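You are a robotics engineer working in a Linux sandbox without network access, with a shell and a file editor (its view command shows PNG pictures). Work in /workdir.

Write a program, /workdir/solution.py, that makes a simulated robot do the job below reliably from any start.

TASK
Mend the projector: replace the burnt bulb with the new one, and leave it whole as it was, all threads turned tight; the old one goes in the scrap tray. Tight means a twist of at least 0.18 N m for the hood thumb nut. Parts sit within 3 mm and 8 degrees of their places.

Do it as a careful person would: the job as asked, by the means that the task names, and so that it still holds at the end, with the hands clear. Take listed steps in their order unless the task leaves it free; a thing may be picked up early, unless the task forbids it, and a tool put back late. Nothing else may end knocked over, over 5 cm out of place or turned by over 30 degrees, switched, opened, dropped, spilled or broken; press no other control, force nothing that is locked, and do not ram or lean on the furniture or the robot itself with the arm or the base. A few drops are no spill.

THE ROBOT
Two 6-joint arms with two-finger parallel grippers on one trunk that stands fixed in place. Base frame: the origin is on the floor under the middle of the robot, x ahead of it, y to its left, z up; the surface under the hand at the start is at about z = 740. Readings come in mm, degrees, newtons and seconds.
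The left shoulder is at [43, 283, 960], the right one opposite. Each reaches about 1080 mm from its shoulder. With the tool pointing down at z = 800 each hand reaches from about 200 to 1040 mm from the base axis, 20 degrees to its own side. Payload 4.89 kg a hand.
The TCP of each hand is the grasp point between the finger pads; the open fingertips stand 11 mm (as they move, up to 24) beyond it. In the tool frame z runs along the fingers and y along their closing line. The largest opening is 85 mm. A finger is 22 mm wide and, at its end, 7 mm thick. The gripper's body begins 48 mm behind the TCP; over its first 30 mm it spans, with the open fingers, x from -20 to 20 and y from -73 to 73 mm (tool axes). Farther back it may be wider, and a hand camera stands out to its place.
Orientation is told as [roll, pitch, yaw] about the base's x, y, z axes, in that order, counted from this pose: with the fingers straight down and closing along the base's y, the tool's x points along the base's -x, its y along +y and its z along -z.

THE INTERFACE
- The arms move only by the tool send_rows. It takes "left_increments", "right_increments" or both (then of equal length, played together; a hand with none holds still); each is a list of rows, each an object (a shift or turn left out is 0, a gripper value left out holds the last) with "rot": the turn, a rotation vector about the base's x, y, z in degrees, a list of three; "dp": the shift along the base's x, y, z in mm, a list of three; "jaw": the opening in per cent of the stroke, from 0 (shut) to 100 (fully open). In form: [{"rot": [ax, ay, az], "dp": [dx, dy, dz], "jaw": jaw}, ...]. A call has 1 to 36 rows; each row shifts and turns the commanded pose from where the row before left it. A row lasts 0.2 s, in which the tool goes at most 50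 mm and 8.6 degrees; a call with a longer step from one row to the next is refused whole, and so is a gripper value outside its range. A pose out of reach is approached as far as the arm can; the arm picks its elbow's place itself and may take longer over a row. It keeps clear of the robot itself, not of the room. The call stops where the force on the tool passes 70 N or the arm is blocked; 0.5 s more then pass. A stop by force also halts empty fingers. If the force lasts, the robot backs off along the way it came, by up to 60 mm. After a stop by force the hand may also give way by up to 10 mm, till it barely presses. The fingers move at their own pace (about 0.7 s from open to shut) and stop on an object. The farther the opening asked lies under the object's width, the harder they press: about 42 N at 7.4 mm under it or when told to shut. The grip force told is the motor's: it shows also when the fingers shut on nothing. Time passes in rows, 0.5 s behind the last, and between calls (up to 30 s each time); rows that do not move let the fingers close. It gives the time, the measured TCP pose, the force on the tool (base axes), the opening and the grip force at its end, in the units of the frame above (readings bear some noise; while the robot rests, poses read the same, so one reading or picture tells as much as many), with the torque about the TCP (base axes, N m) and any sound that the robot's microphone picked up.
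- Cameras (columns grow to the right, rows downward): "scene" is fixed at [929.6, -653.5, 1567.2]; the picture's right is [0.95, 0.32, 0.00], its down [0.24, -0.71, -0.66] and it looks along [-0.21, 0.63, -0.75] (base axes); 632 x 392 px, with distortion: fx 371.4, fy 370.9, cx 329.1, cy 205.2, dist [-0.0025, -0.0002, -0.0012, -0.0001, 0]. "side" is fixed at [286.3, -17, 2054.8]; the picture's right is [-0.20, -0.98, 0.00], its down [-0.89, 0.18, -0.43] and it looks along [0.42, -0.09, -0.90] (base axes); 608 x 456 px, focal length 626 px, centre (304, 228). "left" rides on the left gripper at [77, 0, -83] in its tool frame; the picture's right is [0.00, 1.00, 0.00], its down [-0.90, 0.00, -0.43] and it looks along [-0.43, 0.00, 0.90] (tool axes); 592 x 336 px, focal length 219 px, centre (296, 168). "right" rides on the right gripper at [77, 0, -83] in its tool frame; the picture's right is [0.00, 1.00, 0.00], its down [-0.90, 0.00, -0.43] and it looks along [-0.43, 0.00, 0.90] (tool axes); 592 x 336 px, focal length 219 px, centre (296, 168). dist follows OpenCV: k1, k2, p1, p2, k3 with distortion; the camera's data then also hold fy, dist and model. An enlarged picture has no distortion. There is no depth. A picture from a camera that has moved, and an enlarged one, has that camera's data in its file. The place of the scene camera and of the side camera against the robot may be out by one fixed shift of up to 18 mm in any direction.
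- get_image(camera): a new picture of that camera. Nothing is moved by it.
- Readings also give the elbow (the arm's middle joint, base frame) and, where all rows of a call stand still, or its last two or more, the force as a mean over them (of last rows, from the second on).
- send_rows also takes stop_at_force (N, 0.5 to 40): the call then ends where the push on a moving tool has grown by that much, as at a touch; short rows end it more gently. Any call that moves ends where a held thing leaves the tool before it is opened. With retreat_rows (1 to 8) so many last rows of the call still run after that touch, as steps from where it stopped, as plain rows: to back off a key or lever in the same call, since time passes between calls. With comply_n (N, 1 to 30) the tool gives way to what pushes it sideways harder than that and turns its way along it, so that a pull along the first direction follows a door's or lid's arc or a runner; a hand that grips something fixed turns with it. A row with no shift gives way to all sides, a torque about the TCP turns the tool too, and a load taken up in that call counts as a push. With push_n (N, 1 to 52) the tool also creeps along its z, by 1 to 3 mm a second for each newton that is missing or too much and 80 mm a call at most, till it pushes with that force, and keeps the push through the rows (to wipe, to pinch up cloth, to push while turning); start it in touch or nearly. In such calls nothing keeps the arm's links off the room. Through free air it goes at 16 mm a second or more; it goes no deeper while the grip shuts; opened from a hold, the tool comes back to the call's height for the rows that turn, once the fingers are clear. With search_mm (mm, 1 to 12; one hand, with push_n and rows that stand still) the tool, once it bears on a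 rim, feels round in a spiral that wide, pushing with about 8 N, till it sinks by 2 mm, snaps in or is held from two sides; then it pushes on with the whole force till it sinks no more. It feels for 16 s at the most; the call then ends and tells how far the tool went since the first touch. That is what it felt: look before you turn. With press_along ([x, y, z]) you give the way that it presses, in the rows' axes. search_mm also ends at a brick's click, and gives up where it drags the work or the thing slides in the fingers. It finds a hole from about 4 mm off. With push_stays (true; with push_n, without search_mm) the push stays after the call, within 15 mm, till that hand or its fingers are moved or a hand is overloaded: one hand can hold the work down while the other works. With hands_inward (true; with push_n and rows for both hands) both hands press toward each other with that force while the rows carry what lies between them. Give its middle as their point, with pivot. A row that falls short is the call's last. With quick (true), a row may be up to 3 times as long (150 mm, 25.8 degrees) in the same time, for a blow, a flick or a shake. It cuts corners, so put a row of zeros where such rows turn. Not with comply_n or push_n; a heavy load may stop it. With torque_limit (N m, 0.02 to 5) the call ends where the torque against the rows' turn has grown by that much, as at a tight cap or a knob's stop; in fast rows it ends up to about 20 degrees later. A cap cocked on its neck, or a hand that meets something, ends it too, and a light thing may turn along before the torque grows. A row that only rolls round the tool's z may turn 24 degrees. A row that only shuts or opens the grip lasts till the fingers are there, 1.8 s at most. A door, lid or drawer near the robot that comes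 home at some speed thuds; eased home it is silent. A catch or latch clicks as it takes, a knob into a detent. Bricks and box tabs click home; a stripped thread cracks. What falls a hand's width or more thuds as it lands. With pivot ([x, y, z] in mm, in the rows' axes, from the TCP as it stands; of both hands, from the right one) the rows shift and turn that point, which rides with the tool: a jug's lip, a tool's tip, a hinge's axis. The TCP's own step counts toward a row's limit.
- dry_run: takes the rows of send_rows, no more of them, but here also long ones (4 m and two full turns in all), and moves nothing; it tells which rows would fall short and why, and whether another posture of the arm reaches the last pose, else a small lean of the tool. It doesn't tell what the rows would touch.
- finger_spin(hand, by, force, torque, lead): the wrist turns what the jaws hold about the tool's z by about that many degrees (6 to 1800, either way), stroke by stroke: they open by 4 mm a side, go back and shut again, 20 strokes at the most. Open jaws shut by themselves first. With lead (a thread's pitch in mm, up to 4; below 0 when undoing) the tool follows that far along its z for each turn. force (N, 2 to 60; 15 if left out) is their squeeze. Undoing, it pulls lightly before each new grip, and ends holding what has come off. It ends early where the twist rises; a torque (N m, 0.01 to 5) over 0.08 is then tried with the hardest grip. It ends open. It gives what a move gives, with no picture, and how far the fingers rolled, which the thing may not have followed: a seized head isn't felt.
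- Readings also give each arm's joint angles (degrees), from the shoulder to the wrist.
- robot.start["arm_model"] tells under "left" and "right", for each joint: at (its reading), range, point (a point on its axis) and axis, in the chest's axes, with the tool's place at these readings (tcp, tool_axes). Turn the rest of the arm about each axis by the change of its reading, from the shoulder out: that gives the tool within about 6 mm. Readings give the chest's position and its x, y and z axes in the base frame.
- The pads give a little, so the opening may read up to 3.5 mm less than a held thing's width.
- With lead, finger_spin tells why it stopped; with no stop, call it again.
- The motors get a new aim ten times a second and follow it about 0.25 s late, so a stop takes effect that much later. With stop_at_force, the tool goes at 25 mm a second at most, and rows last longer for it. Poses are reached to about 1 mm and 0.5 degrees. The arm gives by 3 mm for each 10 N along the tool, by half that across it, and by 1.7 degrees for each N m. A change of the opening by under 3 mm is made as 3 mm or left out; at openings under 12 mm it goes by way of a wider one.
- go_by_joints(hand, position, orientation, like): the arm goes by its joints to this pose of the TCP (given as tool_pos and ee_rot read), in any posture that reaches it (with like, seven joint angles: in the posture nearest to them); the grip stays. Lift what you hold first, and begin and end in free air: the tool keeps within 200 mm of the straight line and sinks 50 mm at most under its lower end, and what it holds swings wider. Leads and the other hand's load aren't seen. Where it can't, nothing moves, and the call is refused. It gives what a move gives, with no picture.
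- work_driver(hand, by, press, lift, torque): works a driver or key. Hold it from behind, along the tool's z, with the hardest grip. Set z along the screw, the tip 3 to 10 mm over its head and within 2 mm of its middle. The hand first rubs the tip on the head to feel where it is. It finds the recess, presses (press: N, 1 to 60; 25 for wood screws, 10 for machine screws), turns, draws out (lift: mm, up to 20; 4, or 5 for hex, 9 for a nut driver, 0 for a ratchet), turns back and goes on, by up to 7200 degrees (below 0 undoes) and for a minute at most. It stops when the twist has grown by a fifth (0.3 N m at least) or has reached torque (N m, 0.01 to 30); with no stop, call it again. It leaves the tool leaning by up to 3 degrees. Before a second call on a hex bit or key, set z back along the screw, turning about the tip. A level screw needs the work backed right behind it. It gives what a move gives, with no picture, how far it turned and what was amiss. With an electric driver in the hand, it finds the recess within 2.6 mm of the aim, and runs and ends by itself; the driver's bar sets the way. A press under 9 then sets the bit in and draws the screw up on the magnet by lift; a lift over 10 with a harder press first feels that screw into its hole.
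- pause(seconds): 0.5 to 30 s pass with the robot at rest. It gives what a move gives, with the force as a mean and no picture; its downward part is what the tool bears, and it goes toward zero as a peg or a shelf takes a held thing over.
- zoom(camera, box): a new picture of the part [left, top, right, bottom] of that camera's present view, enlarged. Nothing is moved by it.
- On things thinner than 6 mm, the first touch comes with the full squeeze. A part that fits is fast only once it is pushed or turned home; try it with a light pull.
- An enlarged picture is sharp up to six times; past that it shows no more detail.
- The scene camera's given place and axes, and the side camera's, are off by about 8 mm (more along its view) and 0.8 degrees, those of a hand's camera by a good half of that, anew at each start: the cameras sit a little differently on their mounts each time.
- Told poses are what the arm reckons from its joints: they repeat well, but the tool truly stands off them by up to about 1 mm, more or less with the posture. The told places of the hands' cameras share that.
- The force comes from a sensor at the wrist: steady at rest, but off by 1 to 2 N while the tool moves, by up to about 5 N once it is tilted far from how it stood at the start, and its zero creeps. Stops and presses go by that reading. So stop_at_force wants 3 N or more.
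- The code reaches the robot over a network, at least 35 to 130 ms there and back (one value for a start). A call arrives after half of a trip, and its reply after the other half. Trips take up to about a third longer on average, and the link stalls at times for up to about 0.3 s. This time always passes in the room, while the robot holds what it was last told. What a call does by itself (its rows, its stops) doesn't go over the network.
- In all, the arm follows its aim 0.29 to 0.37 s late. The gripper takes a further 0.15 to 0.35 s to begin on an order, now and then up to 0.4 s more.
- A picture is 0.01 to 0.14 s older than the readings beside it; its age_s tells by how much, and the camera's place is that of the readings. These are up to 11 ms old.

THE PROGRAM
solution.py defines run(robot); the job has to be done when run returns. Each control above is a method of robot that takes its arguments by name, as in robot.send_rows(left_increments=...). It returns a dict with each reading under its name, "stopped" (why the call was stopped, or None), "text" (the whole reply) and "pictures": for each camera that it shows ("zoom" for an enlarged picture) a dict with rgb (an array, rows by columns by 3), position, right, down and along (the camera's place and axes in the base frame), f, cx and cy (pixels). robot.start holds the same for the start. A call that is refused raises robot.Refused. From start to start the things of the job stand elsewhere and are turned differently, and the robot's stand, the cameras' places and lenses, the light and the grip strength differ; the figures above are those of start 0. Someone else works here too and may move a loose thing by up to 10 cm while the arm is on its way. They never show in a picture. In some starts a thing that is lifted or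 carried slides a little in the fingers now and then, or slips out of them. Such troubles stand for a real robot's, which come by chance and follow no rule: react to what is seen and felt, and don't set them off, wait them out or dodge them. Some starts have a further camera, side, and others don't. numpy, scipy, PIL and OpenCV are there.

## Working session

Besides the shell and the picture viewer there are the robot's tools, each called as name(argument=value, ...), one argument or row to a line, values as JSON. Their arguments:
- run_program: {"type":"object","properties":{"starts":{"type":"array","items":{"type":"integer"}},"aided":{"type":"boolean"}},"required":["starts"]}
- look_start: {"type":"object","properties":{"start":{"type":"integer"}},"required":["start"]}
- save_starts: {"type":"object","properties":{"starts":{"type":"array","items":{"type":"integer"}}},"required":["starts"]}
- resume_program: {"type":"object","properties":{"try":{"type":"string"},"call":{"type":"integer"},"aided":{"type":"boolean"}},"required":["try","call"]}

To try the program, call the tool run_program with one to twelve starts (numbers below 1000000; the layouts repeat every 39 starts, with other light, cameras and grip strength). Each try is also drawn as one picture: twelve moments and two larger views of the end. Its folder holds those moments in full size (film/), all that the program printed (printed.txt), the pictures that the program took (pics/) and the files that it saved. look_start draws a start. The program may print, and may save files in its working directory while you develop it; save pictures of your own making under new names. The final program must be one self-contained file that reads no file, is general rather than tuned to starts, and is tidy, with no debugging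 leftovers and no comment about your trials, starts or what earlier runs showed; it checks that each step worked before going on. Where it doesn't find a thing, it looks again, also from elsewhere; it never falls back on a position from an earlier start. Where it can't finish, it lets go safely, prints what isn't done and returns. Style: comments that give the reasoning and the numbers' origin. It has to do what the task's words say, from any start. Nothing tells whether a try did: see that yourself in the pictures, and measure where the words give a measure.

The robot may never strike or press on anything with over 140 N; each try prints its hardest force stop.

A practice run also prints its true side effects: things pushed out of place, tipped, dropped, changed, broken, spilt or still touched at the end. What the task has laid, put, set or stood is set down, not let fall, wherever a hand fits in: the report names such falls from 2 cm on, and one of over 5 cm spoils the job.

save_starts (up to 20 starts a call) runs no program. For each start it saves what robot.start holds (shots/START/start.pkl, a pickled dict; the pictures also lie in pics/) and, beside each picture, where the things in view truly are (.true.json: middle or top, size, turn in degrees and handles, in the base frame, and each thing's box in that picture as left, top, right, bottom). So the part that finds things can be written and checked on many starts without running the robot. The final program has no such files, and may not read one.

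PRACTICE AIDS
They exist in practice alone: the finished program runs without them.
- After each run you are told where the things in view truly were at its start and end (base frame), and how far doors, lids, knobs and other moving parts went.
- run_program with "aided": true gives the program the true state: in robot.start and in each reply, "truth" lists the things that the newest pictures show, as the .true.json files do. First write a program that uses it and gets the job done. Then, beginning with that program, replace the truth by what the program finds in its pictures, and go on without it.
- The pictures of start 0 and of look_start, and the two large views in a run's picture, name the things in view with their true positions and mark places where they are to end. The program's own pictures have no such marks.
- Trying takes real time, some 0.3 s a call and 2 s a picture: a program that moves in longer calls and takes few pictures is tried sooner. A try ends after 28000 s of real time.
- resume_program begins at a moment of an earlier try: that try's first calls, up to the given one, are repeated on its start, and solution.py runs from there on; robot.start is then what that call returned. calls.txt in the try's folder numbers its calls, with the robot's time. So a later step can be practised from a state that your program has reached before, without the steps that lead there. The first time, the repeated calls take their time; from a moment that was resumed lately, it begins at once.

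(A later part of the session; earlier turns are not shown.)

```bash
cd /workdir/dev; cat src/40_arm.py
```

```text
# ------------------------------------------------------------------------------
# One arm: its reach, its moves and its camera.
# ------------------------------------------------------------------------------

class Setback(Exception):
    """Something did not go as meant; the step can be taken up again."""


# Lengths from robot.start["arm_model"]: TCP to wrist, the wrist's offsets along and across the arm.
TOOL_LENGTH, WRIST_AHEAD, WRIST_ASIDE, FOREARM_ASIDE = 242, 100, 134, 127
STRETCH = 813  # upper arm and forearm are 425 + 392 mm; they are never quite straightened
ROLL = 166  # the last joint ends at 175 degrees either way
SQUEEZE = 9  # the grip has its full force from 7.4 mm under a thing's width
PLAY = 10  # the jaws open this much wider than the thing between them


class Arm:
    def __init__(self, robot, name):
        self.robot, self.name = robot, name
        self.base = np.add(robot.start["chest position"], robot.start["arm_model"][name]["point"][0])
        self.side = np.sign(self.base[1])
        self.read(robot.start)
        self.aim = self.pose  # the commanded pose, on which the rows build
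        self.grip = None  # the grip that is meant
        self.load = self.hold = None  # the thing held, and the tool's true pose in that thing's frame
        picture, camera = robot.start["pictures"][name], np.eye(4)
        camera[:3] = np.transpose([picture[key] for key in ("right", "down", "along", "position")])
        camera[:3, :3] = Rotation.from_matrix(camera[:3, :3]).as_matrix()
        self.mount = self.told_mount = inv(self.pose) @ camera
        self.focal, self.frame = picture["f"], np.array(picture["rgb"].shape[1::-1])
        self.white = np.ones(3, "f4")

    def read(self, reply):
        def own(key):
            return reply.get(self.name + "_" + key)

        roll, pitch, yaw = own("ee_rot")
        self.pose = shift(own("tool_pos")) @ turn(Z, yaw) @ turn(Y, pitch) @ turn(X, roll) @ DOWN
        self.gap = own("finger_gap")
        self.force = np.array(own("wrist_force") if own("mean force") is None else own("mean force"))
        self.torque = np.array(own("wrist_torque"))
        self.stopped, self.heard = reply.get("stopped") or "", str(reply.get("heard"))

    # -- reach

    def posture(self, poses):
        """Heading of the arm, angle of its last joint, the two wrist housings, and the reach to spare."""
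        wrist = place(poses) - TOOL_LENGTH * axis_of(poses) - self.base
        heading = bearing(wrist) + self.side * np.degrees(
            np.arcsin(WRIST_ASIDE / norm(wrist[..., :2], axis=-1).clip(min=WRIST_ASIDE)))
        across = turn(Z, heading)[..., :3, 1]
        ahead = np.cross(axis_of(poses), across)
        bend = norm(ahead, axis=-1)  # 0 where the wrist's joints line up and would flip
        ahead /= bend[..., None] + 1e-9
        roll = np.degrees(np.arctan2(-(ahead * poses[..., :3, 1]).sum(-1), -(ahead * poses[..., :3, 0]).sum(-1)))
        joint = wrist - WRIST_AHEAD * ahead
        stretch = norm(joint + self.side * WRIST_ASIDE * across, axis=-1)
        housings = self.base + np.stack([joint, joint + self.side * FOREARM_ASIDE * across], -2)
        sound = (abs(roll) < ROLL) & (bend > 0.55) & (stretch > 230)
        return heading, roll, housings, np.where(sound, STRETCH - stretch, -100)

    def spare(self, poses):
        return self.posture(poses)[3]

    def drawn_in(self, pose):
        """The pose, brought towards the arm's base as far as it takes to reach it."""
        poses = shift(np.arange(0, 600, 10)[:, None] * turn(Z, bearing(self.base - place(pose)))[:3, 0]) @ pose
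        return poses[np.argmax(self.spare(poses) > 0)]

    def path(self, start, end, step):
        """Poses a row apart on the straight way; the hand turns the way round that its last joint allows."""
        ends = np.array([start, end])
        leans = swing(-Z, axis_of(ends))
        yaws = bearing(-(inv(leans) @ ends)[:, :3, 0])
        leans = Rotation.from_matrix(leans[:, :3, :3]).as_rotvec(degrees=True)
        heading, roll = self.posture(ends)[:2]
        yaws = heading + roll + wrap(yaws - heading - roll)
        a, b = np.c_[place(ends), leans, yaws]
        count = int(np.ceil(max(norm((b - a)[:3]) / step, (norm((b - a)[3:6]) + abs(b - a)[6]) / 8.3, 1)))
        between = np.linspace(a, b, count + 1)[1:]
        return shift(between[:, :3]) @ turn(between[:, 3:6]) @ turn(Z, between[:, 6]) @ DOWN

    # -- moves

    def follow(self, poses=(), gap=None, still=2, **stops):
        """Sets the jaws, then goes through the poses; True if one of the given stops ended the move.

        The still rows at the end let the arm settle and give a mean of the force.
        """
        poses = [self.aim, *poses]
        rows = [] if gap is None else [{"jaw": float(np.clip(gap / 0.85, 0, 100))}]
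        rows += [{"dp": (place(b) - place(a)).tolist(), "rot": rotation_between(a, b).tolist()}
                 for a, b in zip(poses, poses[1:])] + [{}] * still
        for part in np.array_split(rows, (len(rows) + 35) // 36):
            self.read(self.robot.send_rows(**{self.name + "_increments": list(part)}, **stops))
            if self.stopped:
                break
        # A reading is up to 1 mm off the commanded pose, so it only nudges the reckoning of it,
        # except where the robot has taken the measured pose as its new command.
        miss, twist = place(self.pose) - place(poses[-1]), rotation_between(poses[-1], self.pose)
        pressed = norm(self.force) > 6
        astray = not pressed and (norm(miss) > 4 or norm(twist) > 3)
        trust = 1 if self.stopped or astray or "push_n" in stops else 0 if pressed else 0.25
        self.aim = shift(trust * miss) @ about(place(poses[-1]), turn(trust * twist)) @ poses[-1]
        if self.load:
            self.load.pose = self.pose @ inv(self.hold)
            self.load.last_seen, self.load.mistakes = self.load.pose, []
        if self.load and ("left the tool" in self.stopped or self.gap < self.grip.width - SQUEEZE + 2):
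            thing, self.load = self.load, None
            thing.pose = None
            self.read(self.robot.pause(seconds=3))  # it may roll for a while
            raise Setback(f"the {thing.name} slipped out of the fingers")
        if self.stopped and not stops:
            raise Setback(f"the {self.name} arm met something")
        return bool(self.stopped)

    def move(self, pose, step=40, **options):
        return self.follow(self.path(self.aim, pose, step), **options)

    def rise(self, by, step=10, **options):
        return self.move(shift(by * Z) @ self.aim, step, **options)

    def spin(self, point, degrees, rise=0.0, pace=23.0, **options):
        """Turns the hand about the upright line through a point; only a plain roll may go fast."""
        if angle_between(axis_of(self.aim), -Z) > 3 or norm((place(self.aim) - point)[:2]) > 2:
            pace = min(pace, 8.3)
        share = np.linspace(0, 1, int(abs(degrees) // pace) + 2)[1:]
        return self.follow(shift(rise * share[:, None] * Z) @ about(point, turn(Z, degrees * share)) @ self.aim,
                           **options)

    # -- pictures

    def picture(self, points=None, margin=0):
        """The whole picture, or an enlarged one of points (tool's frame) with a margin in mm round them."""
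        if points is not None:
            local = put(inv(self.mount), points)
            scale = self.focal / local[:, 2:].clip(min=20)
            low, high = ((local[:, :2] - margin) * scale).min(0), ((local[:, :2] + margin) * scale).max(0)
            size = self.frame * np.clip(((high - low) / self.frame).max(), 1 / 6, 1)  # sharp up to six times
            if size[0] < 0.9 * self.frame[0]:
                corner = np.clip((self.frame + low + high - size) / 2, 0, self.frame - size).astype(int)
                box = np.r_[corner, corner + size.astype(int)].tolist()
                return self.robot.zoom(camera=self.name, box=box)["pictures"]["zoom"]
        return self.robot.get_image(camera=self.name)["pictures"][self.name]

    def view(self, points=None, margin=0):
        picture = self.picture(None if points is None else put(inv(self.pose), points), margin)
        return View(picture, self.pose, self.mount, self.gap, self.white)

    def calibrate(self):
        """Finds how the camera truly sits, from the fingers at three openings; True if that worked."""
        views = []
        for gap, sides in ((45, [(-1, 1)]), (10, [(-1, 1)]), (85, [(-1,), (1,)])):
            self.follow(gap=gap)
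            edges = finger_shape(self.gap).edges[:, :3]
            for side in sides:
                picture = self.picture(edges[np.isin(np.sign(edges[:, 1]), side)], 4 if views else 14)
                views.append(View(picture, np.eye(4), self.told_mount, self.gap, self.white))
            mount = true_mount(views, self.told_mount)
            if mount is not None:
                self.mount = mount
        return mount is not None
```

```bash
cd /workdir/dev; cat src/50_bench.py
```

```text
# ------------------------------------------------------------------------------
# The bench: where things are, how they are found, and how a hand gets about.
# ------------------------------------------------------------------------------

MARGIN = 14  # kept from everything on the way: rough poses and the arm's lag come to about 8 mm
CELL = 10  # of the map of the table
IDLE_HAND = Shape(0)
IDLE_HAND.solid((-120, -90, -310), (120, 90, 25))


class Bench:
    def __init__(self, robot):
        self.arms = [Arm(robot, "left"), Arm(robot, "right")]  # later the one nearer the projector is first
        self.table = 740.0  # as the task gives it; measured once the projector is found
        self.cells = grid(np.arange(200, 1400, CELL), np.arange(-1000, 1001, CELL), [self.table])
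        self.bare = self.inland = None  # per cell: mm to anything but bare wood, and to the table's edge
        self.failures = []  # where the hands were at the setbacks since the last move that worked
        self.projector = Thing("projector", projector_shape(), STUD_TIP, rounded=False)
        self.leaflet = Thing("leaflet", leaflet_shape(), 297, tilts=(LEAFLET_LEAN,), rounded=False)
        self.tray = Thing("scrap tray", tray_shape(), 26, rounded=False)
        # Grips near the axis are for the work on the projector.  Slanting ones serve to stand a thing
        # up or lay it down; with them the fingertips stay 2 mm or more off the table either way.
        grips = grips_across(25.6, (0, 12, 8.7), (6, 12, 8), (20, 13, 7), (45, 15, 6), (90, 12, 9), (135, 5, 6),
                             (180, 12, 3))
        self.nuts = [Thing("thumb nut", nut_shape(), 18, (0, 90, 180, 53), grips=grips,
                           seat=(*stud, HOOD_PLATE), lift=24) for stud in STUDS]
        ways = (0, 104, 7), (7, 104, 6.5), (14, 104, 6), (45, 108, 7)
        grips = [grip for side in (0, 90, 180, 270) for grip in grips_across(33 if side % 180 else 36, *ways, side=side)]
        self.hood = Thing("hood", hood_shape(), 115, (0, 90, 146, 180), (90, -90, 161), rounded=False,
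                          grips=grips + grips_on_walls(), seat=HOOD_FOOT * Z, lift=STUD_TIP - HOOD_FOOT + 13)
        grips = grips_across(43.4, (0, 70, 12), (8, 70, 12), (16, 70, 12), (45, 55, 14), (60, 50, 14), (90, 45, 14),
                             (135, 25, 14), (180, 10, 12))
        self.chimney = Thing("chimney", chimney_shape(), 80, (0, 90, 180), grips=grips, seat=DECK * Z, lift=80)
        grips = grips_across(25, (0, 48, 12), (8, 48, 12), (16, 48, 12), (30, 40, 3.5), (45, 38, 4.5), (60, 36, 6),
                             (90, 34, 9.5), (120, 34, 6), (135, 34, 4.5)) + grips_along(68, 8)
        self.old_bulb, self.new_bulb = [
            Thing(name, bulb_shape(glass, cap), 68, (0, 90), grips=grips, seat=DECK * Z, lift=24)
            for name, glass, cap in (("burnt bulb", "soot", "soot"), ("new bulb", "grey", "blue"))]
        self.parts = [self.old_bulb, self.new_bulb, self.chimney, self.hood, *self.nuts]
        self.things = [self.projector, self.leaflet, self.tray, *self.parts]

    def others(self, *but):
        return [(thing.shape, thing.pose) for thing in self.things if thing.pose is not None and thing not in but]

    def seat_of(self, part):
        return self.projector.pose @ part.seat

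    def seated(self, part, height=13):
        """Whether the part is on its seat, or at most `height` over it."""
        if part.pose is None or part.seat is None or self.projector.pose is None:
            return False
        off = place(part.pose) - place(self.seat_of(part))
        return norm(off[:2]) < 4 and -3 < off[2] < height and tilt_of(part.pose) < 9

    def held(self, part):
        return any(arm.load is part for arm in self.arms)

    def aloft(self, part):
        return put(part.pose, part.skin)[:, 2].min() > self.table + 8

    # -- getting about

    def room(self, points, *but):
        """Each point's distance from the table and from the things on it."""
        distances = [shape.distance(put(inv(pose), points)) for shape, pose in self.others(*but)]
        return np.min([points[..., 2] - self.table, *distances], 0)

    def clearance(self, arm, poses, gap, but=None, now=False):
        """The least room round the hand and its wrist housings; `now` heeds its load and the other hand."""
        balls = gripper_balls(gap)
        if now and arm.load:
            balls = np.vstack([balls, np.pad(put(inv(arm.hold), arm.load.skin), ((0, 0), (0, 1)))])
        points = np.concatenate([put(poses, balls[:, :3]), arm.posture(poses)[2]], -2)
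        room = self.room(points, but, arm.load)
        for other in self.arms:
            if now and other is not arm:
                room = np.minimum(room, IDLE_HAND.distance(put(inv(other.aim), points)))
        return (room - np.r_[balls[:, 3], 62, 62]).min(-1)

    def route(self, arm, goal):
        """Corners of the lowest free way: up, across and down.  What slips then has least far to fall."""
        ends = np.array([arm.aim, goal])
        tight = self.clearance(arm, ends, arm.gap, now=True)
        for margin, rise in grid((MARGIN, 8), (0, 10, 20, 35, 50, 70, 90, 120, 150, 190, 240, 300)):
            level = place(ends)[:, 2].max() + rise
            corners = [arm.aim, *[arm.drawn_in(shift((level - end[2, 3]) * Z) @ end) for end in ends], goal]
            poses = np.concatenate([arm.path(a, b, 12) for a, b in zip(corners, corners[1:])])
            # Where the way begins or ends in a tight place, it need only widen from there.
            need = (tight + 0.08 * norm(place(poses)[:, None, :2] - place(ends)[:, :2], axis=-1)).min(1)
            if (arm.spare(poses) > -2).all() and (self.clearance(arm, poses, arm.gap, now=True)
                                                  > need.clip(max=margin) - 2).all():
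                return corners[1:]
        self.failures.append(goal)
        raise Setback(f"the {arm.name} hand has no free way")

    def travel(self, arm, goal):
        for corner in self.route(arm, goal):
            if norm(place(corner) - place(arm.aim)) > 1 or norm(rotation_between(arm.aim, corner)) > 1:
                arm.move(corner, 30 if arm.load else 45)

    def park(self, arm):
        """Beside the work and above everything on the table."""
        pose = shift((arm.base[0] + 330, arm.side * 560, self.table + 330)) @ DOWN
        if norm(place(pose) - place(arm.aim)) > 5:
            self.travel(arm, pose)

    def call_in(self, arm):
        """Only one hand is at work at a time."""
        for other in self.arms:
            if other is not arm:
                self.park(other)

    def awkwardness(self, arm, poses, gap, but=None, least=1.0):
        """A cost of each pose: leaning, rolled or stretched far, or near things; inf where it can't be had."""
        _, roll, _, spare = arm.posture(poses)
        lean = angle_between(axis_of(poses), -Z)
        cost = lean / 10 + abs(roll) / 90 + (25 - spare).clip(min=0) / 20
        for failed in self.failures:  # so that another way is tried next
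            cost += 2 * ((norm(place(poses) - place(failed), axis=-1) < 110)
                         & (abs(poses - failed)[..., :3, :3].max((-1, -2)) < 0.22))
        good = (spare > 0) & (lean < 63)
        room = np.zeros(cost.shape)
        room[good] = self.clearance(arm, poses[good], gap, but) if good.any() else 0
        return np.where(good & (room > least), cost + (MARGIN - room).clip(min=0) / 5, np.inf)

    def vantage(self, arm, point, distance, wanted, but=None):
        """Takes the hand to where it points at `point` from a distance and sees most of the wanted points."""
        self.call_in(arm)
        if not arm.load and arm.gap < 80 and self.clearance(arm, arm.aim, 85) > 3:
            arm.follow(gap=85, still=0)
        outward = turn(Z, bearing(point - arm.base))[:3, 1]
        lean, yaw, more = grid((0, 10, 20, 32, 45), np.arange(0, 360, 30), (0, 60)).T
        poses = shift(point) @ turn(outward, -lean) @ turn(Z, yaw) @ DOWN @ shift(-(distance + more[:, None]) * Z)
        eyes = place(poses @ arm.mount)[:, None]
        hidden = np.zeros((len(poses), len(wanted)), bool)
        for shape, pose in self.others(but, arm.load):
            hidden |= shape.hides(put(inv(pose), wanted), put(inv(pose), eyes))
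        cost = (self.awkwardness(arm, poses, arm.gap, least=MARGIN) + 10 * hidden.mean(1) + more / 30
                + abs(arm.posture(poses)[1] - arm.posture(arm.aim)[1]) / 200)
        if np.isinf(cost.min()):
            raise Setback(f"the {arm.name} hand cannot get a view")
        self.travel(arm, poses[cost.argmin()])

    def arm_for(self, point):
        """The working arm, unless the point is over 850 mm from its base and the other is nearer."""
        return min(self.arms, key=lambda arm: max(850, norm((arm.base - point)[:2])))

    # -- finding things

    def lookouts(self, yaws=(0,)):
        """Poses from which the hands' cameras take in the whole table between them."""
        return [(arm, shift((arm.base[0] + ahead, arm.side * 270, self.table + 410))
                 @ turn(Z, arm.side * (yaw - 1.5 * lean)) @ turn(Y, -lean) @ DOWN)
                for yaw in yaws for ahead, lean in ((620, 14), (390, 0)) for arm in self.arms]

    def map_table(self):
        """Sets each camera's colours by the table, and maps where the table is bare."""
        votes = np.zeros(len(self.cells))
        for index, (arm, pose) in enumerate(self.lookouts()):
            self.travel(arm, pose)
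            view = arm.view()
            if index < len(self.arms):  # from the outer lookouts, the picture's upper half is nearly all table
                arm.white = (np.median(view.rgb[20:150, 150:-150], axis=(0, 1)) / WOOD).astype("f4")
            row, column, shown = view.pixels(self.cells)
            votes += shown * (colour_maps(view.rgb / arm.white)[0, row, column] - 0.45)
        bare = (votes > 0).astype(np.uint8).reshape(len(np.unique(self.cells[:, 0])), -1)
        bare = cv2.morphologyEx(bare, cv2.MORPH_CLOSE, np.ones((3, 3)))  # over seams and knots
        bare = cv2.morphologyEx(bare, cv2.MORPH_OPEN, np.ones((7, 7)))  # without laths and rails
        count, labels, stats, _ = cv2.connectedComponentsWithStats(bare)
        if count < 2:
            raise Setback("the table was not found")
        bare = (labels == 1 + stats[1:, cv2.CC_STAT_AREA].argmax()).astype(np.uint8)
        top = np.ones_like(bare)
        for side in range(4):  # each edge of the table lies where most lines across it first meet wood
            wood = np.rot90(bare, side)
            np.rot90(top, side)[:int(np.median(wood.argmax(0)[wood.any(0)]))] = 0
        self.bare, self.inland = [CELL * cv2.distanceTransform(np.pad(mask, 1), cv2.DIST_L2, 5)[1:-1, 1:-1].ravel()
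                                  for mask in (bare, top)]

    def calibrate(self, arm):
        """Calibrates a camera with bare wood behind the fingers, which lies some 150 mm ahead of the hand."""
        self.call_in(arm)
        near = abs(norm((self.cells - arm.base)[:, :2], axis=1) - 620) < 120
        spot = self.cells[np.argmax(near * self.bare.clip(max=200) - 0.05 * abs(self.cells[:, 1] - arm.base[1] / 2))]
        for yaw in bearing(spot - arm.base) + np.array([0, 50, -50]):
            self.travel(arm, shift(spot) @ turn(Z, yaw) @ shift((-150, 0, 170)) @ DOWN)
            if arm.calibrate():
                return
        raise Setback(f"the {arm.name} camera does not make out its fingers")

    def sight(self, view, thing):
        if thing is self.projector and (self.hood.pose is None or self.seated(self.hood)):
            return Sight(view, closed_projector_shape(), self.others(thing, self.hood))
        # The chimney's glass hides nothing.
        return Sight(view, thing.shape, self.others(thing, *[self.chimney] * (thing.seat is None)))

    def inspect(self, arm, thing, reach=15, height=0, sure=0.0):
        """Looks for a thing close to where it is believed to be, and takes over the pose found."""
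        sights = [self.sight(arm.view(put(thing.pose, thing.skin), reach + 3), thing)]
        pivot = shift(thing.centre()) @ turn(Z, bearing(axis_of(thing.pose)))
        yaw = 0 if thing.round and abs(tilt_of(thing.pose) - 90) > 70 else min(20, np.degrees(reach / thing.radius))
        found = locate(sights, thing.pose, pivot, (reach, reach, height, 0, 0, yaw))
        if found.edges < 0.85 and found.colours > 0.3 and thing in (*self.nuts, self.chimney) and not self.seated(thing):
            # From straight above, a nut or the chimney looks much the same either way up.
            flipped = thing.pose @ about(place(thing.middle), turn(X, 180))
            flipped = locate(sights, flipped, pivot, (reach, reach, height, 0, 0, yaw))
            found = flipped if flipped.edges + flipped.colours > found.edges + found.colours + 0.12 else found
        if found.edges < 0.6 and found.colours > 0.3 and thing in self.parts:  # it may lean on something, or sit askew
            askew = locate(sights, thing.pose, pivot, (reach, reach, 8, 12 * (tilt_of(thing.pose) < 20), 12, yaw))
            found = askew if askew.edges > max(0.75, found.edges + 0.2) else found
        if found.edges < max(sure, 0.55) or found.colours < 0.35:
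            return False
        thing.pose = found.pose
        return True

    def floors(self, points, but):
        """The height of whatever is uppermost at each point of the table."""
        floor = np.full(len(points), self.table)
        for shape, pose in self.others(but, self.leaflet):
            for middle, half, _ in shape.solids * bool(axis_of(pose)[2] > 0.99):
                over = (abs(put(inv(pose), points) - middle)[:, :2] < half[:2]).all(1)
                floor[over] = np.maximum(floor[over], pose[2, 3] + middle[2] + half[2])
        return floor

    def unexplained(self, view, thing):
        """The view with its colours marked down beyond the table, and where known things account for them.

        A large thing may have the sought one lying on it, so it is marked down less than a small one;
        the tray's red is like nothing else.
        """
        weight, view = np.full(view.covered.shape, 0.6, "f4"), copy.copy(view)
        view.fill(weight, self.cells[self.inland > 0], 1)
        for other in self.things:
            for middle, half, _ in other.shape.solids * (other.pose is not None and other not in (thing, self.tray)):
                view.fill(weight, put(other.pose, middle + half * grid(*[(-1, 1)] * 3)), 0.2 if other.small else 0.6)
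        view.colours = view.colours * weight
        return view

    def guesses(self, view, thing):
        """Likely (score, pose) of a thing in a view: lying anywhere in any way that it can, or on its seat."""
        sight, step = self.sight(self.unexplained(view, thing), thing), thing.shape.step
        within = np.arange(-CELL / 2, CELL / 2, CELL / max(1, round(CELL / step)))
        points = np.vstack(self.cells[self.inland > 0.3 * thing.radius][:, None] + grid(within, within, [0]))
        if thing.small:
            points[:, 2] = self.floors(points, thing)
        from_anything = cv2.distanceTransform((view.colours[0] > 0.5).astype(np.uint8), cv2.DIST_L2, 3)
        results = []
        for rest in thing.rests:
            middles = points + place(rest @ thing.middle)
            row, column, shown = view.pixels(middles)
            shown &= from_anything[row, column] * view.project(middles)[1] / view.focal < min(0.6 * thing.radius, 20)
            shown[shown] = sight.showing(middles[shown])[2] & (self.room(middles[shown], thing) > 6)
            turning = 0 if thing.round and abs(rest[2, 2]) > 0.9 else thing.shape.spacing()[5]
            yaws = np.arange(0, 360, turning or 360)
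            values = np.c_[np.repeat(points[shown], len(yaws), 0), np.tile(yaws, shown.sum())]
            if len(values):
                results += search([sight], lambda by: shift(by[:, :3]) @ turn(Z, by[:, 3]) @ rest,
                                  values, np.array([step, step, 0, turning]), 3)
        core = 0.8 * thing.shape.skin(5) + 0.2 * place(thing.middle)  # it can't lie inside something else
        results = [(score, pose) for score, pose in results if self.room(put(pose, core), thing).min() > 0]
        if thing.seat is not None and thing.last_seen is not None:
            results += search([self.sight(view, thing)], lambda by: shift(by) @ self.seat_of(thing),
                              grid([0], [0], range(0, 13, 3)), np.ones(3), 1)
        return results

    @staticmethod
    def likeliest(thing, guesses, count, apart):
        """The best few poses among guesses; against one speak distance from the loss, and having misled before."""
        def merit(guess):
            score, pose = guess
            misled = sum(abs(put(pose, thing.skin) - put(mistake, thing.skin)).mean(0).max() < 12
                         and angle_between(axis_of(pose), axis_of(mistake)) < 30 for mistake in thing.mistakes)
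            far = 0 if thing.last_seen is None else norm(place(pose - thing.last_seen)[:2])
            return score - 0.25 * misled - far / 2500

        poses = []
        for guess in sorted(guesses, key=merit, reverse=True):
            if merit(guess) > 0.75 and all(norm(place((guess[1] - pose) @ thing.middle)) >= apart for pose in poses):
                poses.append(guess[1])
        return poses[:count]

    def spot(self, arm, view, thing, sure):
        """Looks for a thing all over a view, and makes sure of it in an enlarged picture."""
        guesses = self.guesses(view, thing)
        if len(thing.rests) > 1:  # which way up it lies shows only when enlarged
            guesses = [guess for pose in self.likeliest(thing, guesses, 3, thing.radius)
                       for guess in self.guesses(arm.view(put(pose, thing.skin), 0.6 * thing.radius), thing)]
        for thing.pose in self.likeliest(thing, guesses, 2, 0):
            if self.inspect(arm, thing, 2 * thing.shape.step, sure=sure):
                if thing is self.hood:  # its two ends look alike; it has made the smaller of the two turns
                    thing.pose = min(thing.pose @ turn(Z, (0, 180)),
                                     key=lambda pose: norm(rotation_between(pose, thing.last_seen)))
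                return
        thing.pose = None

    def seek(self, *things):
        """Finds the things whose place is not known: near where one was lost, then all over the table."""
        stations = self.lookouts((0, 90, -90))
        if things[0].last_seen is not None:
            above = shift((*place(things[0].last_seen)[:2], self.table + 300))
            arm = self.arm_for(place(above))
            nearby = [(arm, arm.drawn_in(above @ turn(Z, yaw) @ DOWN)) for yaw in (0, 100, -100, 50, -50)]
            stations = nearby[:3] + stations + nearby[3:]
        for count, (arm, pose) in enumerate(stations):
            if all(thing.pose is not None for thing in things):
                return
            if abs(pose[1, 3]) < 260 or min(abs(other.aim[1, 3]) for other in self.arms) < 260:
                self.call_in(arm)
            self.travel(arm, pose)
            if not arm.load and arm.gap < 80:
                arm.follow(gap=85)
            view = arm.view()
            for thing in things:
                if thing.pose is None:  # at first only a very good likeness will do
                    self.spot(arm, view, thing, (0.8 if thing.small else 0.65) - 0.04 * count)
        missing = [thing.name for thing in things if thing.pose is None and thing is not self.leaflet]
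        if missing:
            raise Setback("not found: " + ", ".join(missing))

    def lose(self, thing):
        if thing.last_seen is None:
            thing.last_seen = thing.pose
        thing.mistakes.append(thing.pose)
        thing.pose = None
        return Setback(f"the {thing.name} is not where it was")

    def gauge(self):
        """Fixes the projector's pose by its two studs, or the nuts on them; what sits on it goes along."""
        arm, body = self.arms[0], self.projector
        riders = [(part, inv(body.pose) @ part.pose) for part in self.parts if self.seated(part)]

        def carry_riders():
            for part, pose in riders:
                part.pose = body.pose @ pose

        def look_from_above():
            tips = put(body.pose, np.c_[STUDS, [STUD_TIP + 8] * 2])
            self.vantage(arm, tips.mean(0), 70, tips)

        look_from_above()
        if not self.inspect(arm, body):
            former, body.pose = body.pose, None
            for part, _ in riders:
                part.pose = None
            try:
                self.seek(body)
            finally:
                body.pose = former if body.pose is None else body.pose
                carry_riders()
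            raise Setback("the projector is not where it was")
        carry_riders()
        ends = []
        for nut in self.nuts:
            shape, pose = (nut.shape, nut.pose) if self.seated(nut) else (stud_shape(), self.seat_of(nut))
            sights = [Sight(arm.view(put(pose, shape.edges[:, :3]), 10), shape)]
            found = locate(sights, pose, shift(place(pose)), (5, 5, 0, 0, 0, 0))
            if found.edges < 0.5 or found.colours < 0.4:
                raise self.lose(nut) if self.seated(nut) else Setback("a stud was not made out")
            ends.append(place(found.pose)[:2])
        if abs(norm(ends[1] - ends[0]) - norm(STUDS[1] - STUDS[0])) > 1.5:
            raise Setback("the studs were not made out well")
        body.pose = (shift((*np.mean(ends, 0), self.table))
                     @ turn(Z, bearing(ends[1] - ends[0]) - bearing(STUDS[1] - STUDS[0])))
        carry_riders()

    def survey(self):
        self.map_table()
        for arm in self.arms:
            self.calibrate(arm)
        self.seek(self.projector, self.leaflet, self.tray)
        self.arms.sort(key=lambda arm: norm(arm.base - self.projector.centre()))
        for part in self.parts:
            part.pose = None if part is self.new_bulb else self.seat_of(part)
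        self.seek(self.new_bulb)
        # The hood's size in a close picture tells its height, and so the table's.
        self.vantage(self.arms[0], self.hood.centre() + 60 * Z, 70, np.array([nut.centre() + 10 * Z for nut in self.nuts]))
        if not self.inspect(self.arms[0], self.hood, height=16):
            raise Setback("the hood was not made out")
        rise = self.hood.pose[2, 3] - HOOD_FOOT - self.table
        self.table += rise
        self.cells[:, 2] = self.table
        for thing in self.things:
            if thing.pose is not None:
                thing.pose = self.seat_of(thing) if thing is self.hood else shift(rise * Z) @ thing.pose
        self.gauge()
```

```bash
cd /workdir/dev; cat src/60_hands.py src/70_job.py
```

```text
# ------------------------------------------------------------------------------
# Taking a part up and setting it down.
# ------------------------------------------------------------------------------

HOVER = 20  # a part is carried this high over the table
TOUCH = 3.5  # N; the force reading is off by up to 2 N while the tool moves


class Hands(Bench):
    @staticmethod
    def standoff(part):
        """The step back along the fingers from which the camera sees the part above the fingertips."""
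        return shift(-(46 + 0.35 * part.radius) * Z)

    def grip_cost(self, arm, part, poses, grip, lift):
        """The cost of gripping a part in each of these poses, with the way there and the lift from there."""
        poses, gap, back = poses @ grip.tool, grip.width + PLAY, self.standoff(part)
        cost = self.awkwardness(arm, poses, gap, part) + abs(grip.width - part.grips[0].width) / 10
        for nearby in (poses @ back, poses @ shift(place(back) / 3), shift(lift * Z) @ poses):
            good = np.isfinite(cost)
            cost[good] += 0.2 * self.awkwardness(arm, nearby[good], gap, part) if good.any() else 0
        return cost

    def lift_for(self, part):
        return part.lift if self.seated(part) else HOVER

    def plan(self, part, targets, mounting=False):
        """The easiest (arm, grip, target) that brings the part to one of the targets in one go, or None.

        A round part may end at any spin about its axis, so each end of the move has its own choice of them.
        """
        options = [(arm, Grip(arm.hold, arm.grip.width)) for arm in self.arms if arm.load is part]
        if mounting or self.seated(part):
            options = options or [(self.arms[0], grip) for grip in part.grips if tilt_of(grip.tool @ DOWN) < 17]
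        targets, best, choice = np.vstack(targets[:, None] @ part.spins), np.inf, None
        for arm, grip in options or [(arm, grip) for arm in self.arms for grip in part.grips]:
            first = (np.zeros(1) if arm.load is part else
                     self.grip_cost(arm, part, part.pose @ part.spins, grip, self.lift_for(part)))
            # Seen end on, a part's tilt in the fingers can't be told.
            first += 3 * (abs(angle_between(place(grip.tool @ arm.mount) - place(part.middle), Z) - 90) > 70)
            if first.min() < best:
                total = first.min() + self.grip_cost(arm, part, targets, grip, part.lift if mounting else HOVER)
                if total.min() < best:
                    best, spin = total.min(), part.spins[first.argmin()]
                    choice = arm, Grip(spin @ grip.tool, grip.width), targets[total.argmin()] @ inv(spin)
        return choice

    def take(self, arm, part, grip):
        """Looks at the part, grips it, frees it and lifts it."""
        if arm.load is part:
            return
        arm.grip, back = grip, self.standoff(part)
        self.call_in(arm)
        self.travel(arm, part.pose @ grip.tool @ back)
        arm.follow(gap=grip.width + PLAY)
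        if not self.inspect(arm, part):
            raise self.lose(part)
        goal, centre = part.pose @ grip.tool, part.centre()
        if arm.spare(np.array([goal, goal @ back])).min() < -2 or self.clearance(arm, goal, arm.gap, part) < 0:
            raise Setback(f"the {part.name} needs another grip")
        arm.move(goal @ back, still=0)
        if arm.move(goal, 5, stop_at_force=5):
            arm.rise(1)
        # It may have been moved even now, so it is looked at once more between the open fingers.
        seen = self.inspect(arm, part, 4)
        if not seen or norm(part.centre() - centre) > 2.5 or norm(place(arm.pose) - place(goal)) > 3:
            arm.move(goal @ back, 15)
            if seen or self.inspect(arm, part):
                raise Setback(f"the {part.name} is not between the fingers")
            raise self.lose(part)
        lift = self.lift_for(part)
        top = arm.aim[2, 3] + lift
        self.free(arm, part)
        if arm.rise(top - arm.aim[2, 3], 5, stop_at_force=15):
            arm.rise(-lift, 3, stop_at_force=20)
            self.release(arm, part)
            raise Setback(f"the {part.name} is caught")
        self.measure_hold(arm)

    def free(self, arm, part):
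        """Takes hold of a part that lies between the open fingers."""
        self.shut(arm, part)
        arm.load, arm.hold = part, inv(part.pose) @ arm.pose

    def shut(self, arm, part):
        arm.follow(gap=arm.grip.width - SQUEEZE)
        if not -4 < arm.gap - arm.grip.width < 2.5:  # the pads give by up to 3.5 mm
            self.release(arm, part)
            raise Setback(f"the fingers did not close on the {part.name}")

    def release(self, arm, part):
        arm.load = None
        arm.follow(gap=arm.grip.width + PLAY)
        arm.move(arm.drawn_in(arm.aim @ self.standoff(part)), 12)

    def measure_hold(self, arm):
        """Sees how the part sits in the fingers: between flat pads it can slide, and tip about their line."""
        part = arm.load
        sights = [Sight(arm.view(put(part.pose, part.skin), 10), part.shape)]
        pads = arm.pose @ shift((fingertip(arm.gap) - 8) * Z)
        found = locate(sights, part.pose, pads, (6, 1.4, 9, 0, 0, 0))
        if found.edges < 0.7:
            tipped = locate(sights, part.pose, pads, (9, 1.4, 12, 1, 20, 1))
            found = tipped if tipped.edges > found.edges + 0.2 else found
        if found.edges > 0.5:
            part.pose, arm.hold = found.pose, inv(found.pose) @ arm.pose

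    def carry(self, arm, target, height):
        """Brings the held part over the target, and lines it up by how it then sits in the fingers."""
        self.travel(arm, shift(height * Z) @ target @ arm.hold)
        self.measure_hold(arm)
        poses = shift(np.outer((0, height), Z)) @ target @ arm.hold
        if arm.spare(poses).min() < -2:
            raise Setback(f"the {arm.load.name} has slid too far in the fingers")
        arm.move(poses[1])

    @staticmethod
    def lower(arm, target, slow):
        """Lowers the held part till it touches, gently over the last `slow` mm; gives its height over the target."""
        if (arm.load.pose[2, 3] < target[2, 3] + slow + 2
                or not arm.move(shift(slow * Z) @ target @ arm.hold, 4, stop_at_force=TOUCH + 1)):
            arm.move(shift(-5 * Z) @ target @ arm.hold, 1.2, stop_at_force=TOUCH)
        return arm.load.pose[2, 3] - target[2, 3]

    def set_down(self, arm, target, height=HOVER):
        part = arm.load
        self.carry(arm, target, height)
        if self.lower(arm, target, 8) > 7:
            arm.rise(height)
            raise Setback(f"the {part.name} came down on something")
        self.release(arm, part)
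        part.pose = target
        if not self.inspect(arm, part):
            raise self.lose(part)

    def free_spots(self, part, arms):
        """A few places on bare wood, clear of things and of the edge, that these arms reach well; nearest first."""
        good = (self.bare > 0.7 * part.radius + 20) & (self.inland > part.radius + 110)
        for arm in arms:
            good &= abs(norm((self.cells - arm.base)[:, :2], axis=1) - 610) < 170
        for shape, pose in self.others(part):
            good &= shape.distance(put(inv(pose), self.cells + 20 * Z)) > part.radius + 75
        spots = []
        for spot in self.cells[good][np.argsort(norm(self.cells[good] - part.centre(), axis=1))]:
            if len(spots) < 6 and all(norm(spot[:2] - other[:2]) > 70 for other in spots + part.stopovers):
                spots.append(spot)
        return spots

    def plan_aside(self, part, arms):
        """A plan to stand a part on the table for these arms, or to get it a step nearer to that.

        A grip at 45 degrees to the axis allows a quarter turn.  What cannot be stood up at once is laid
        with its top towards the working arm, from where it can be; or at least brought into the open.
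        """
        spots = self.free_spots(part, arms)
        for rest in sorted(part.rests, key=lambda rest: (tilt_of(rest) > 1, abs(rest[2, 2]))):
            spread = 30 if abs(rest[2, 2]) < 0.9 else 0 if part.round else 180
            for spot in spots:
                yaws = around(spread, 15) + bearing(self.arms[0].base - spot) - bearing(axis_of(rest))
                choice = self.plan(part, shift(spot) @ turn(Z, yaws) @ rest)
                if choice:
                    return choice
        return None

    def set_aside(self, part, *also):
        """Gets a part ready for the working arm, and the arms `also`; or first clears away what hems it in."""
        neighbours = [other for other in self.parts if other is not part and not self.seated(other)
                      and other.pose is not None and norm(other.centre() - part.centre()) < other.radius + 80]
        for thing in [part] + neighbours * (not self.held(part)):
            choice = self.plan_aside(thing, {self.arms[0], *also})
            if choice:
                arm, grip, target = choice
                self.take(arm, thing, grip)
                if also or tilt_of(target) > 45:
                    thing.stopovers.append(place(target @ thing.middle)[:2])
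                return self.set_down(arm, target)
        if not self.held(part):
            self.lose(part)  # it may have been mistaken for something else
        raise Setback(f"no hand can get at the {part.name}")

# ------------------------------------------------------------------------------
# The repair.
# ------------------------------------------------------------------------------

PITCH, THREAD = 1.0, 7.0  # a nut rises 1 mm a turn and lies loose on its stud 7 mm over the hood
TIGHT = 0.27  # N m: half as much again as the 0.18 asked, and short of where the pads slip on the nut
PRESS = 52  # N: push fits go home under 45 N at most
OVER_TRAY = 38  # the bulb is brought in this high over the tray's floor, which is 16 mm over its rim


class Repair(Hands):
    def __init__(self, robot):
        super().__init__(robot)
        self.finished = set()  # parts seen and felt to be where they are to end
        self.surveyed = self.done = False

    def lose(self, thing):
        self.finished.discard(thing)
        return super().lose(thing)

    # -- thumb nuts

    def room_to_spin(self, arm, nut, way):
        """How far the hand can turn about the nut, anticlockwise from above (way 1) or clockwise (-1)."""
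        angles = way * np.arange(10, 330, 4)
        poses = about(place(nut.pose), turn(Z, angles)) @ arm.aim
        good = (arm.spare(shift(3 * Z) @ poses) > 0) & (self.clearance(arm, poses, arm.grip.width + PLAY, nut) > -1)
        count = np.cumprod(good).sum()
        return angles[count - 1] if count else 0

    def fresh_grip(self, arm, nut, way):
        """Opens, centres on the nut, winds the wrist back and shuts; gives the open hand's force and twist."""
        yaw = bearing((arm.aim @ inv(arm.grip.tool))[:3, 0])
        arm.move(shift(place(nut.pose)) @ turn(Z, yaw) @ arm.grip.tool, gap=arm.grip.width + PLAY, still=0)
        arm.spin(place(nut.pose), self.room_to_spin(arm, nut, -way))
        unloaded = arm.force[2], arm.torque[2]
        self.shut(arm, nut)
        return unloaded

    def stroke(self, arm, nut, way, **options):
        """Turns the gripped nut as far as the wrist goes, following its thread; gives the turns made."""
        degrees, height = self.room_to_spin(arm, nut, way), self.height(nut)
        rise = np.clip(height + PITCH * degrees / 360, 0, THREAD) - height
        arm.spin(place(nut.pose), degrees, rise, **options)
        nut.pose = shift(rise * Z) @ nut.pose
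        return max(abs(degrees), 30) / 360

    def height(self, part):
        return part.pose[2, 3] - self.seat_of(part)[2, 3]

    def unscrew(self, arm, nut):
        turns = 0
        while turns < 2.5 * THREAD / PITCH:
            weight, _ = self.fresh_grip(arm, nut, 1)
            turns += self.stroke(arm, nut, 1, still=0)
            if self.height(nut) > THREAD - 2.5:
                # Pulled up by 3 mm, a nut that is still on its thread holds the hand back with 6 N or more.
                held = inv(shift(place(nut.pose)) @ turn(Z, bearing((arm.pose @ inv(arm.grip.tool))[:3, 0]))) @ arm.pose
                arm.rise(3)
                if arm.force[2] > weight - 3.5:
                    arm.load, arm.hold = nut, held
                    return
                arm.rise(-3, still=0)
        self.release(arm, nut)
        raise Setback("a thumb nut does not come off")

    def screw_on(self, arm, nut):
        """Runs the nut down its stud, on whose tip it has been set, and tightens it; True if it got tight."""
        arm.load, nut.pose = None, shift(THREAD * Z) @ self.seat_of(nut)
        turns, zero, twist = 0, 0.0, 0.0
        while turns < 1.8 * THREAD / PITCH:
            # A light push makes the thread catch in the first turn.
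            turns += self.stroke(arm, nut, -1, pace=11.5, torque_limit=0.2, **({"push_n": 4} if turns < 1 else {}))
            if "torque" in arm.stopped:
                break
            _, zero = self.fresh_grip(arm, nut, -1)
        else:
            return False
        # Only a reading at rest can be trusted, so the last of the turn is made in small steps.
        for _ in range(60):
            if not self.room_to_spin(arm, nut, -1):
                _, zero = self.fresh_grip(arm, nut, -1)
            arm.spin(place(nut.pose), -2)
            twist = max(twist, arm.torque[2] - zero)
            if twist > TIGHT:
                break
        print(f"A thumb nut is turned to {twist:.2f} N m.")
        return twist > 0.22  # the 0.18 asked, and the reading's noise

    # -- bulbs

    def pull_out(self, arm):
        """Pulls the held bulb out of the socket's catch, about 3 N harder with each step."""
        start, weight = arm.pose, arm.force[2]
        for _ in range(18):
            arm.rise(1.5)
            risen = arm.pose[2, 3] - start[2, 3]
            if "pop" in arm.heard or risen > 3 and arm.force[2] > weight - 3:
                return
            if risen > 4:
                break
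        arm.move(start, 3)
        self.release(arm, arm.load)
        raise Setback("the bulb does not come out")

    def press_home(self, arm):
        """Presses the held bulb down, about 4 N harder with each step; True once it is heard to snap in."""
        start, weight, snapped = arm.aim, arm.force[2], False
        while not snapped and arm.force[2] - weight < PRESS and start[2, 3] - arm.pose[2, 3] < 12:
            arm.rise(-2)
            snapped = "snap" in arm.heard or "click" in arm.heard
        arm.move(shift((arm.pose[2, 3] - start[2, 3] - 0.5) * Z) @ start, 3)
        return snapped

    def free(self, arm, part):
        seated = self.seated(part)
        if seated and part in self.nuts:
            return self.unscrew(arm, part)
        super().free(arm, part)
        if seated and part in (self.old_bulb, self.new_bulb):
            self.pull_out(arm)

    def look_at_tray(self, arm):
        self.vantage(arm, self.tray.centre(), 130, put(self.tray.pose, self.tray.shape.edges[::6, :3]), self.tray)
        if not self.inspect(arm, self.tray, 20):
            self.lose(self.tray)
            self.seek(self.tray)

    def glance_at_tray(self, arm):
        """Finds the tray from where the hand is, close over it, or else from a better place."""
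        if not self.inspect(arm, self.tray, 20):
            self.look_at_tray(arm)

    def in_tray(self):
        inside = put(inv(self.tray.pose) @ self.old_bulb.pose, self.old_bulb.skin)
        return (abs(inside).max(0) < (65, 55, TRAY_FLOOR + 32)).all()

    def scrap(self, bulb):
        """Lays the burnt bulb in the tray, by way of the table where one grip or one arm won't do."""
        def plan():
            return self.plan(bulb, self.tray.pose @ shift(TRAY_FLOOR * Z) @ bulb.spins @ bulb.rests[1])

        if not self.in_tray():
            choice = plan()
            if not choice:
                return self.set_aside(bulb, self.arm_for(self.tray.centre()))
            arm, grip, target = choice
            self.take(arm, bulb, grip)
            self.carry(arm, target, OVER_TRAY)
            self.glance_at_tray(arm)
            choice = plan()
            if not choice:
                raise Setback("the tray needs another grip")
            self.call_in(arm)
            self.set_down(arm, choice[2], OVER_TRAY)
            self.glance_at_tray(arm)
        if self.in_tray():
            self.finished.add(bulb)

    # -- putting it together

    def insert(self, arm, target):
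        """Lowers the held part onto its seat; where it lands on a rim instead, tries a little to each side."""
        part = arm.load
        for offset in [0 * X, 0 * X, *(1.6 * circle(4))]:
            arm.move(shift(offset + self.height(part) * Z) @ target @ arm.hold)
            # Rims and stud tips stop a part 9 mm or more over its seat, a nut 12 mm.
            if self.lower(arm, shift(offset) @ target, 18) < (THREAD + 2.7 if part in self.nuts else 4):
                return
            arm.rise(6)
            self.measure_hold(arm)
        arm.rise(part.lift - self.height(part))
        raise Setback(f"the {part.name} does not go onto its seat")

    def check_seated(self, arm, part):
        """Looks at a part from where the hand is; the task allows it 3 mm and 8 degrees.

        The view is slanting, so a part that sits too high seems off to one side; only then is its height sought.
        """
        for height in (0, 7):
            part.pose = shift(height * Z) @ self.seat_of(part)
            seen = self.inspect(arm, part, 6, height)
            if seen and norm(place(part.pose) - place(self.seat_of(part))) < 2.6 and tilt_of(part.pose) < 6:
                return
        self.finished.discard(part)
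        raise Setback(f"the {part.name} does not sit right") if seen else self.lose(part)

    def mount(self, part):
        def plan():
            return self.plan(part, self.seat_of(part)[None], mounting=True)

        if self.held(part) or not plan():
            return self.set_aside(part)
        for nut in self.nuts * (part is self.hood):  # one that has rolled up to the projector would be hemmed in
            if self.projector.shape.distance(put(inv(self.projector.pose), nut.centre()[None])) < 70:
                return self.set_aside(nut)
        self.gauge()
        beneath = self.parts[self.parts.index(part) - 1]
        if beneath is not self.old_bulb:
            self.check_seated(self.arms[0], beneath)
        choice = plan()
        if not choice:
            raise Setback(f"the {part.name}'s seat is out of reach")
        arm, grip, target = choice
        self.take(arm, part, grip)
        self.carry(arm, target, part.lift)
        if part in self.nuts:  # wound back first, so that the first stroke is a long one
            back = self.room_to_spin(arm, part, 1)
            arm.spin(place(target), back)
            target = target @ turn(Z, back)
        self.insert(arm, target)
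        fast = (self.screw_on(arm, part) if part in self.nuts
                else self.press_home(arm) if part is self.new_bulb else True)
        self.release(arm, part)
        self.check_seated(arm, part)
        if not fast:
            raise Setback(f"the {part.name} is not fast")
        self.finished.add(part)

    def last_look(self):
        """Sees that the hood, the nuts and the burnt bulb are still where they were put."""
        self.gauge()
        self.check_seated(self.arms[0], self.hood)
        arm = self.arm_for(self.tray.centre())
        self.look_at_tray(arm)
        if not self.inspect(arm, self.old_bulb, 30) or not self.in_tray():
            raise self.lose(self.old_bulb)
        self.done = True

    def advance(self):
        """Makes the next move, chosen from where things now are, so that a mishap needs no plan of its own."""
        if not self.surveyed:
            self.survey()
            self.surveyed = True
        for thing in (self.tray, *self.parts):
            if thing.pose is None:
                self.seek(thing)
        part = next((part for part in self.parts if part not in self.finished), None)
        if part is None:
            return self.last_look()
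        for other in reversed(self.parts):
            # What goes on after the part has to be off the projector, as long as the part has business there.
            in_the_way = (self.parts.index(other) > self.parts.index(part) and self.aloft(other)
                          and (part is not self.old_bulb or self.aloft(part))
                          and not (part in self.nuts and self.seated(other)))
            if in_the_way or other is not part and self.held(other):
                self.finished.discard(other)
                return self.set_aside(other)
        return self.scrap(part) if part is self.old_bulb else self.mount(part)

    def work(self):
        setbacks = 0  # in a row
        for _ in range(50):  # about 15 moves when all goes well
            try:
                self.advance()
                self.failures, setbacks = [], 0
            except (Setback, self.arms[0].robot.Refused) as trouble:
                print(f"Setback: {trouble}.")
                self.failures += [arm.aim for arm in self.arms]
                setbacks += 1
            if self.done or setbacks > 8:
                return

    def withdraw(self):
        """Puts down whatever is still held and takes both hands clear."""
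        for arm in sorted(self.arms, key=lambda arm: abs(arm.aim[1, 3])):
            try:
                if arm.load:
                    self.set_aside(arm.load)
            except (Setback, arm.robot.Refused) as trouble:
                print(f"Setback: {trouble}.")
            try:
                if arm.load:
                    arm.rise(self.table - arm.aim[2, 3], 3, stop_at_force=TOUCH + 1)
                    self.release(arm, arm.load)
                self.park(arm)
            except (Setback, arm.robot.Refused) as trouble:
                print(f"The {arm.name} hand stays where it is: {trouble}.")


def run(robot):
    repair = Repair(robot)
    repair.work()
    repair.withdraw()
    left = [part.name for part in repair.parts if part not in repair.finished]
    print("Not done, not in its final place: " + ", ".join(left) + "." if left else "The projector is mended.")
```

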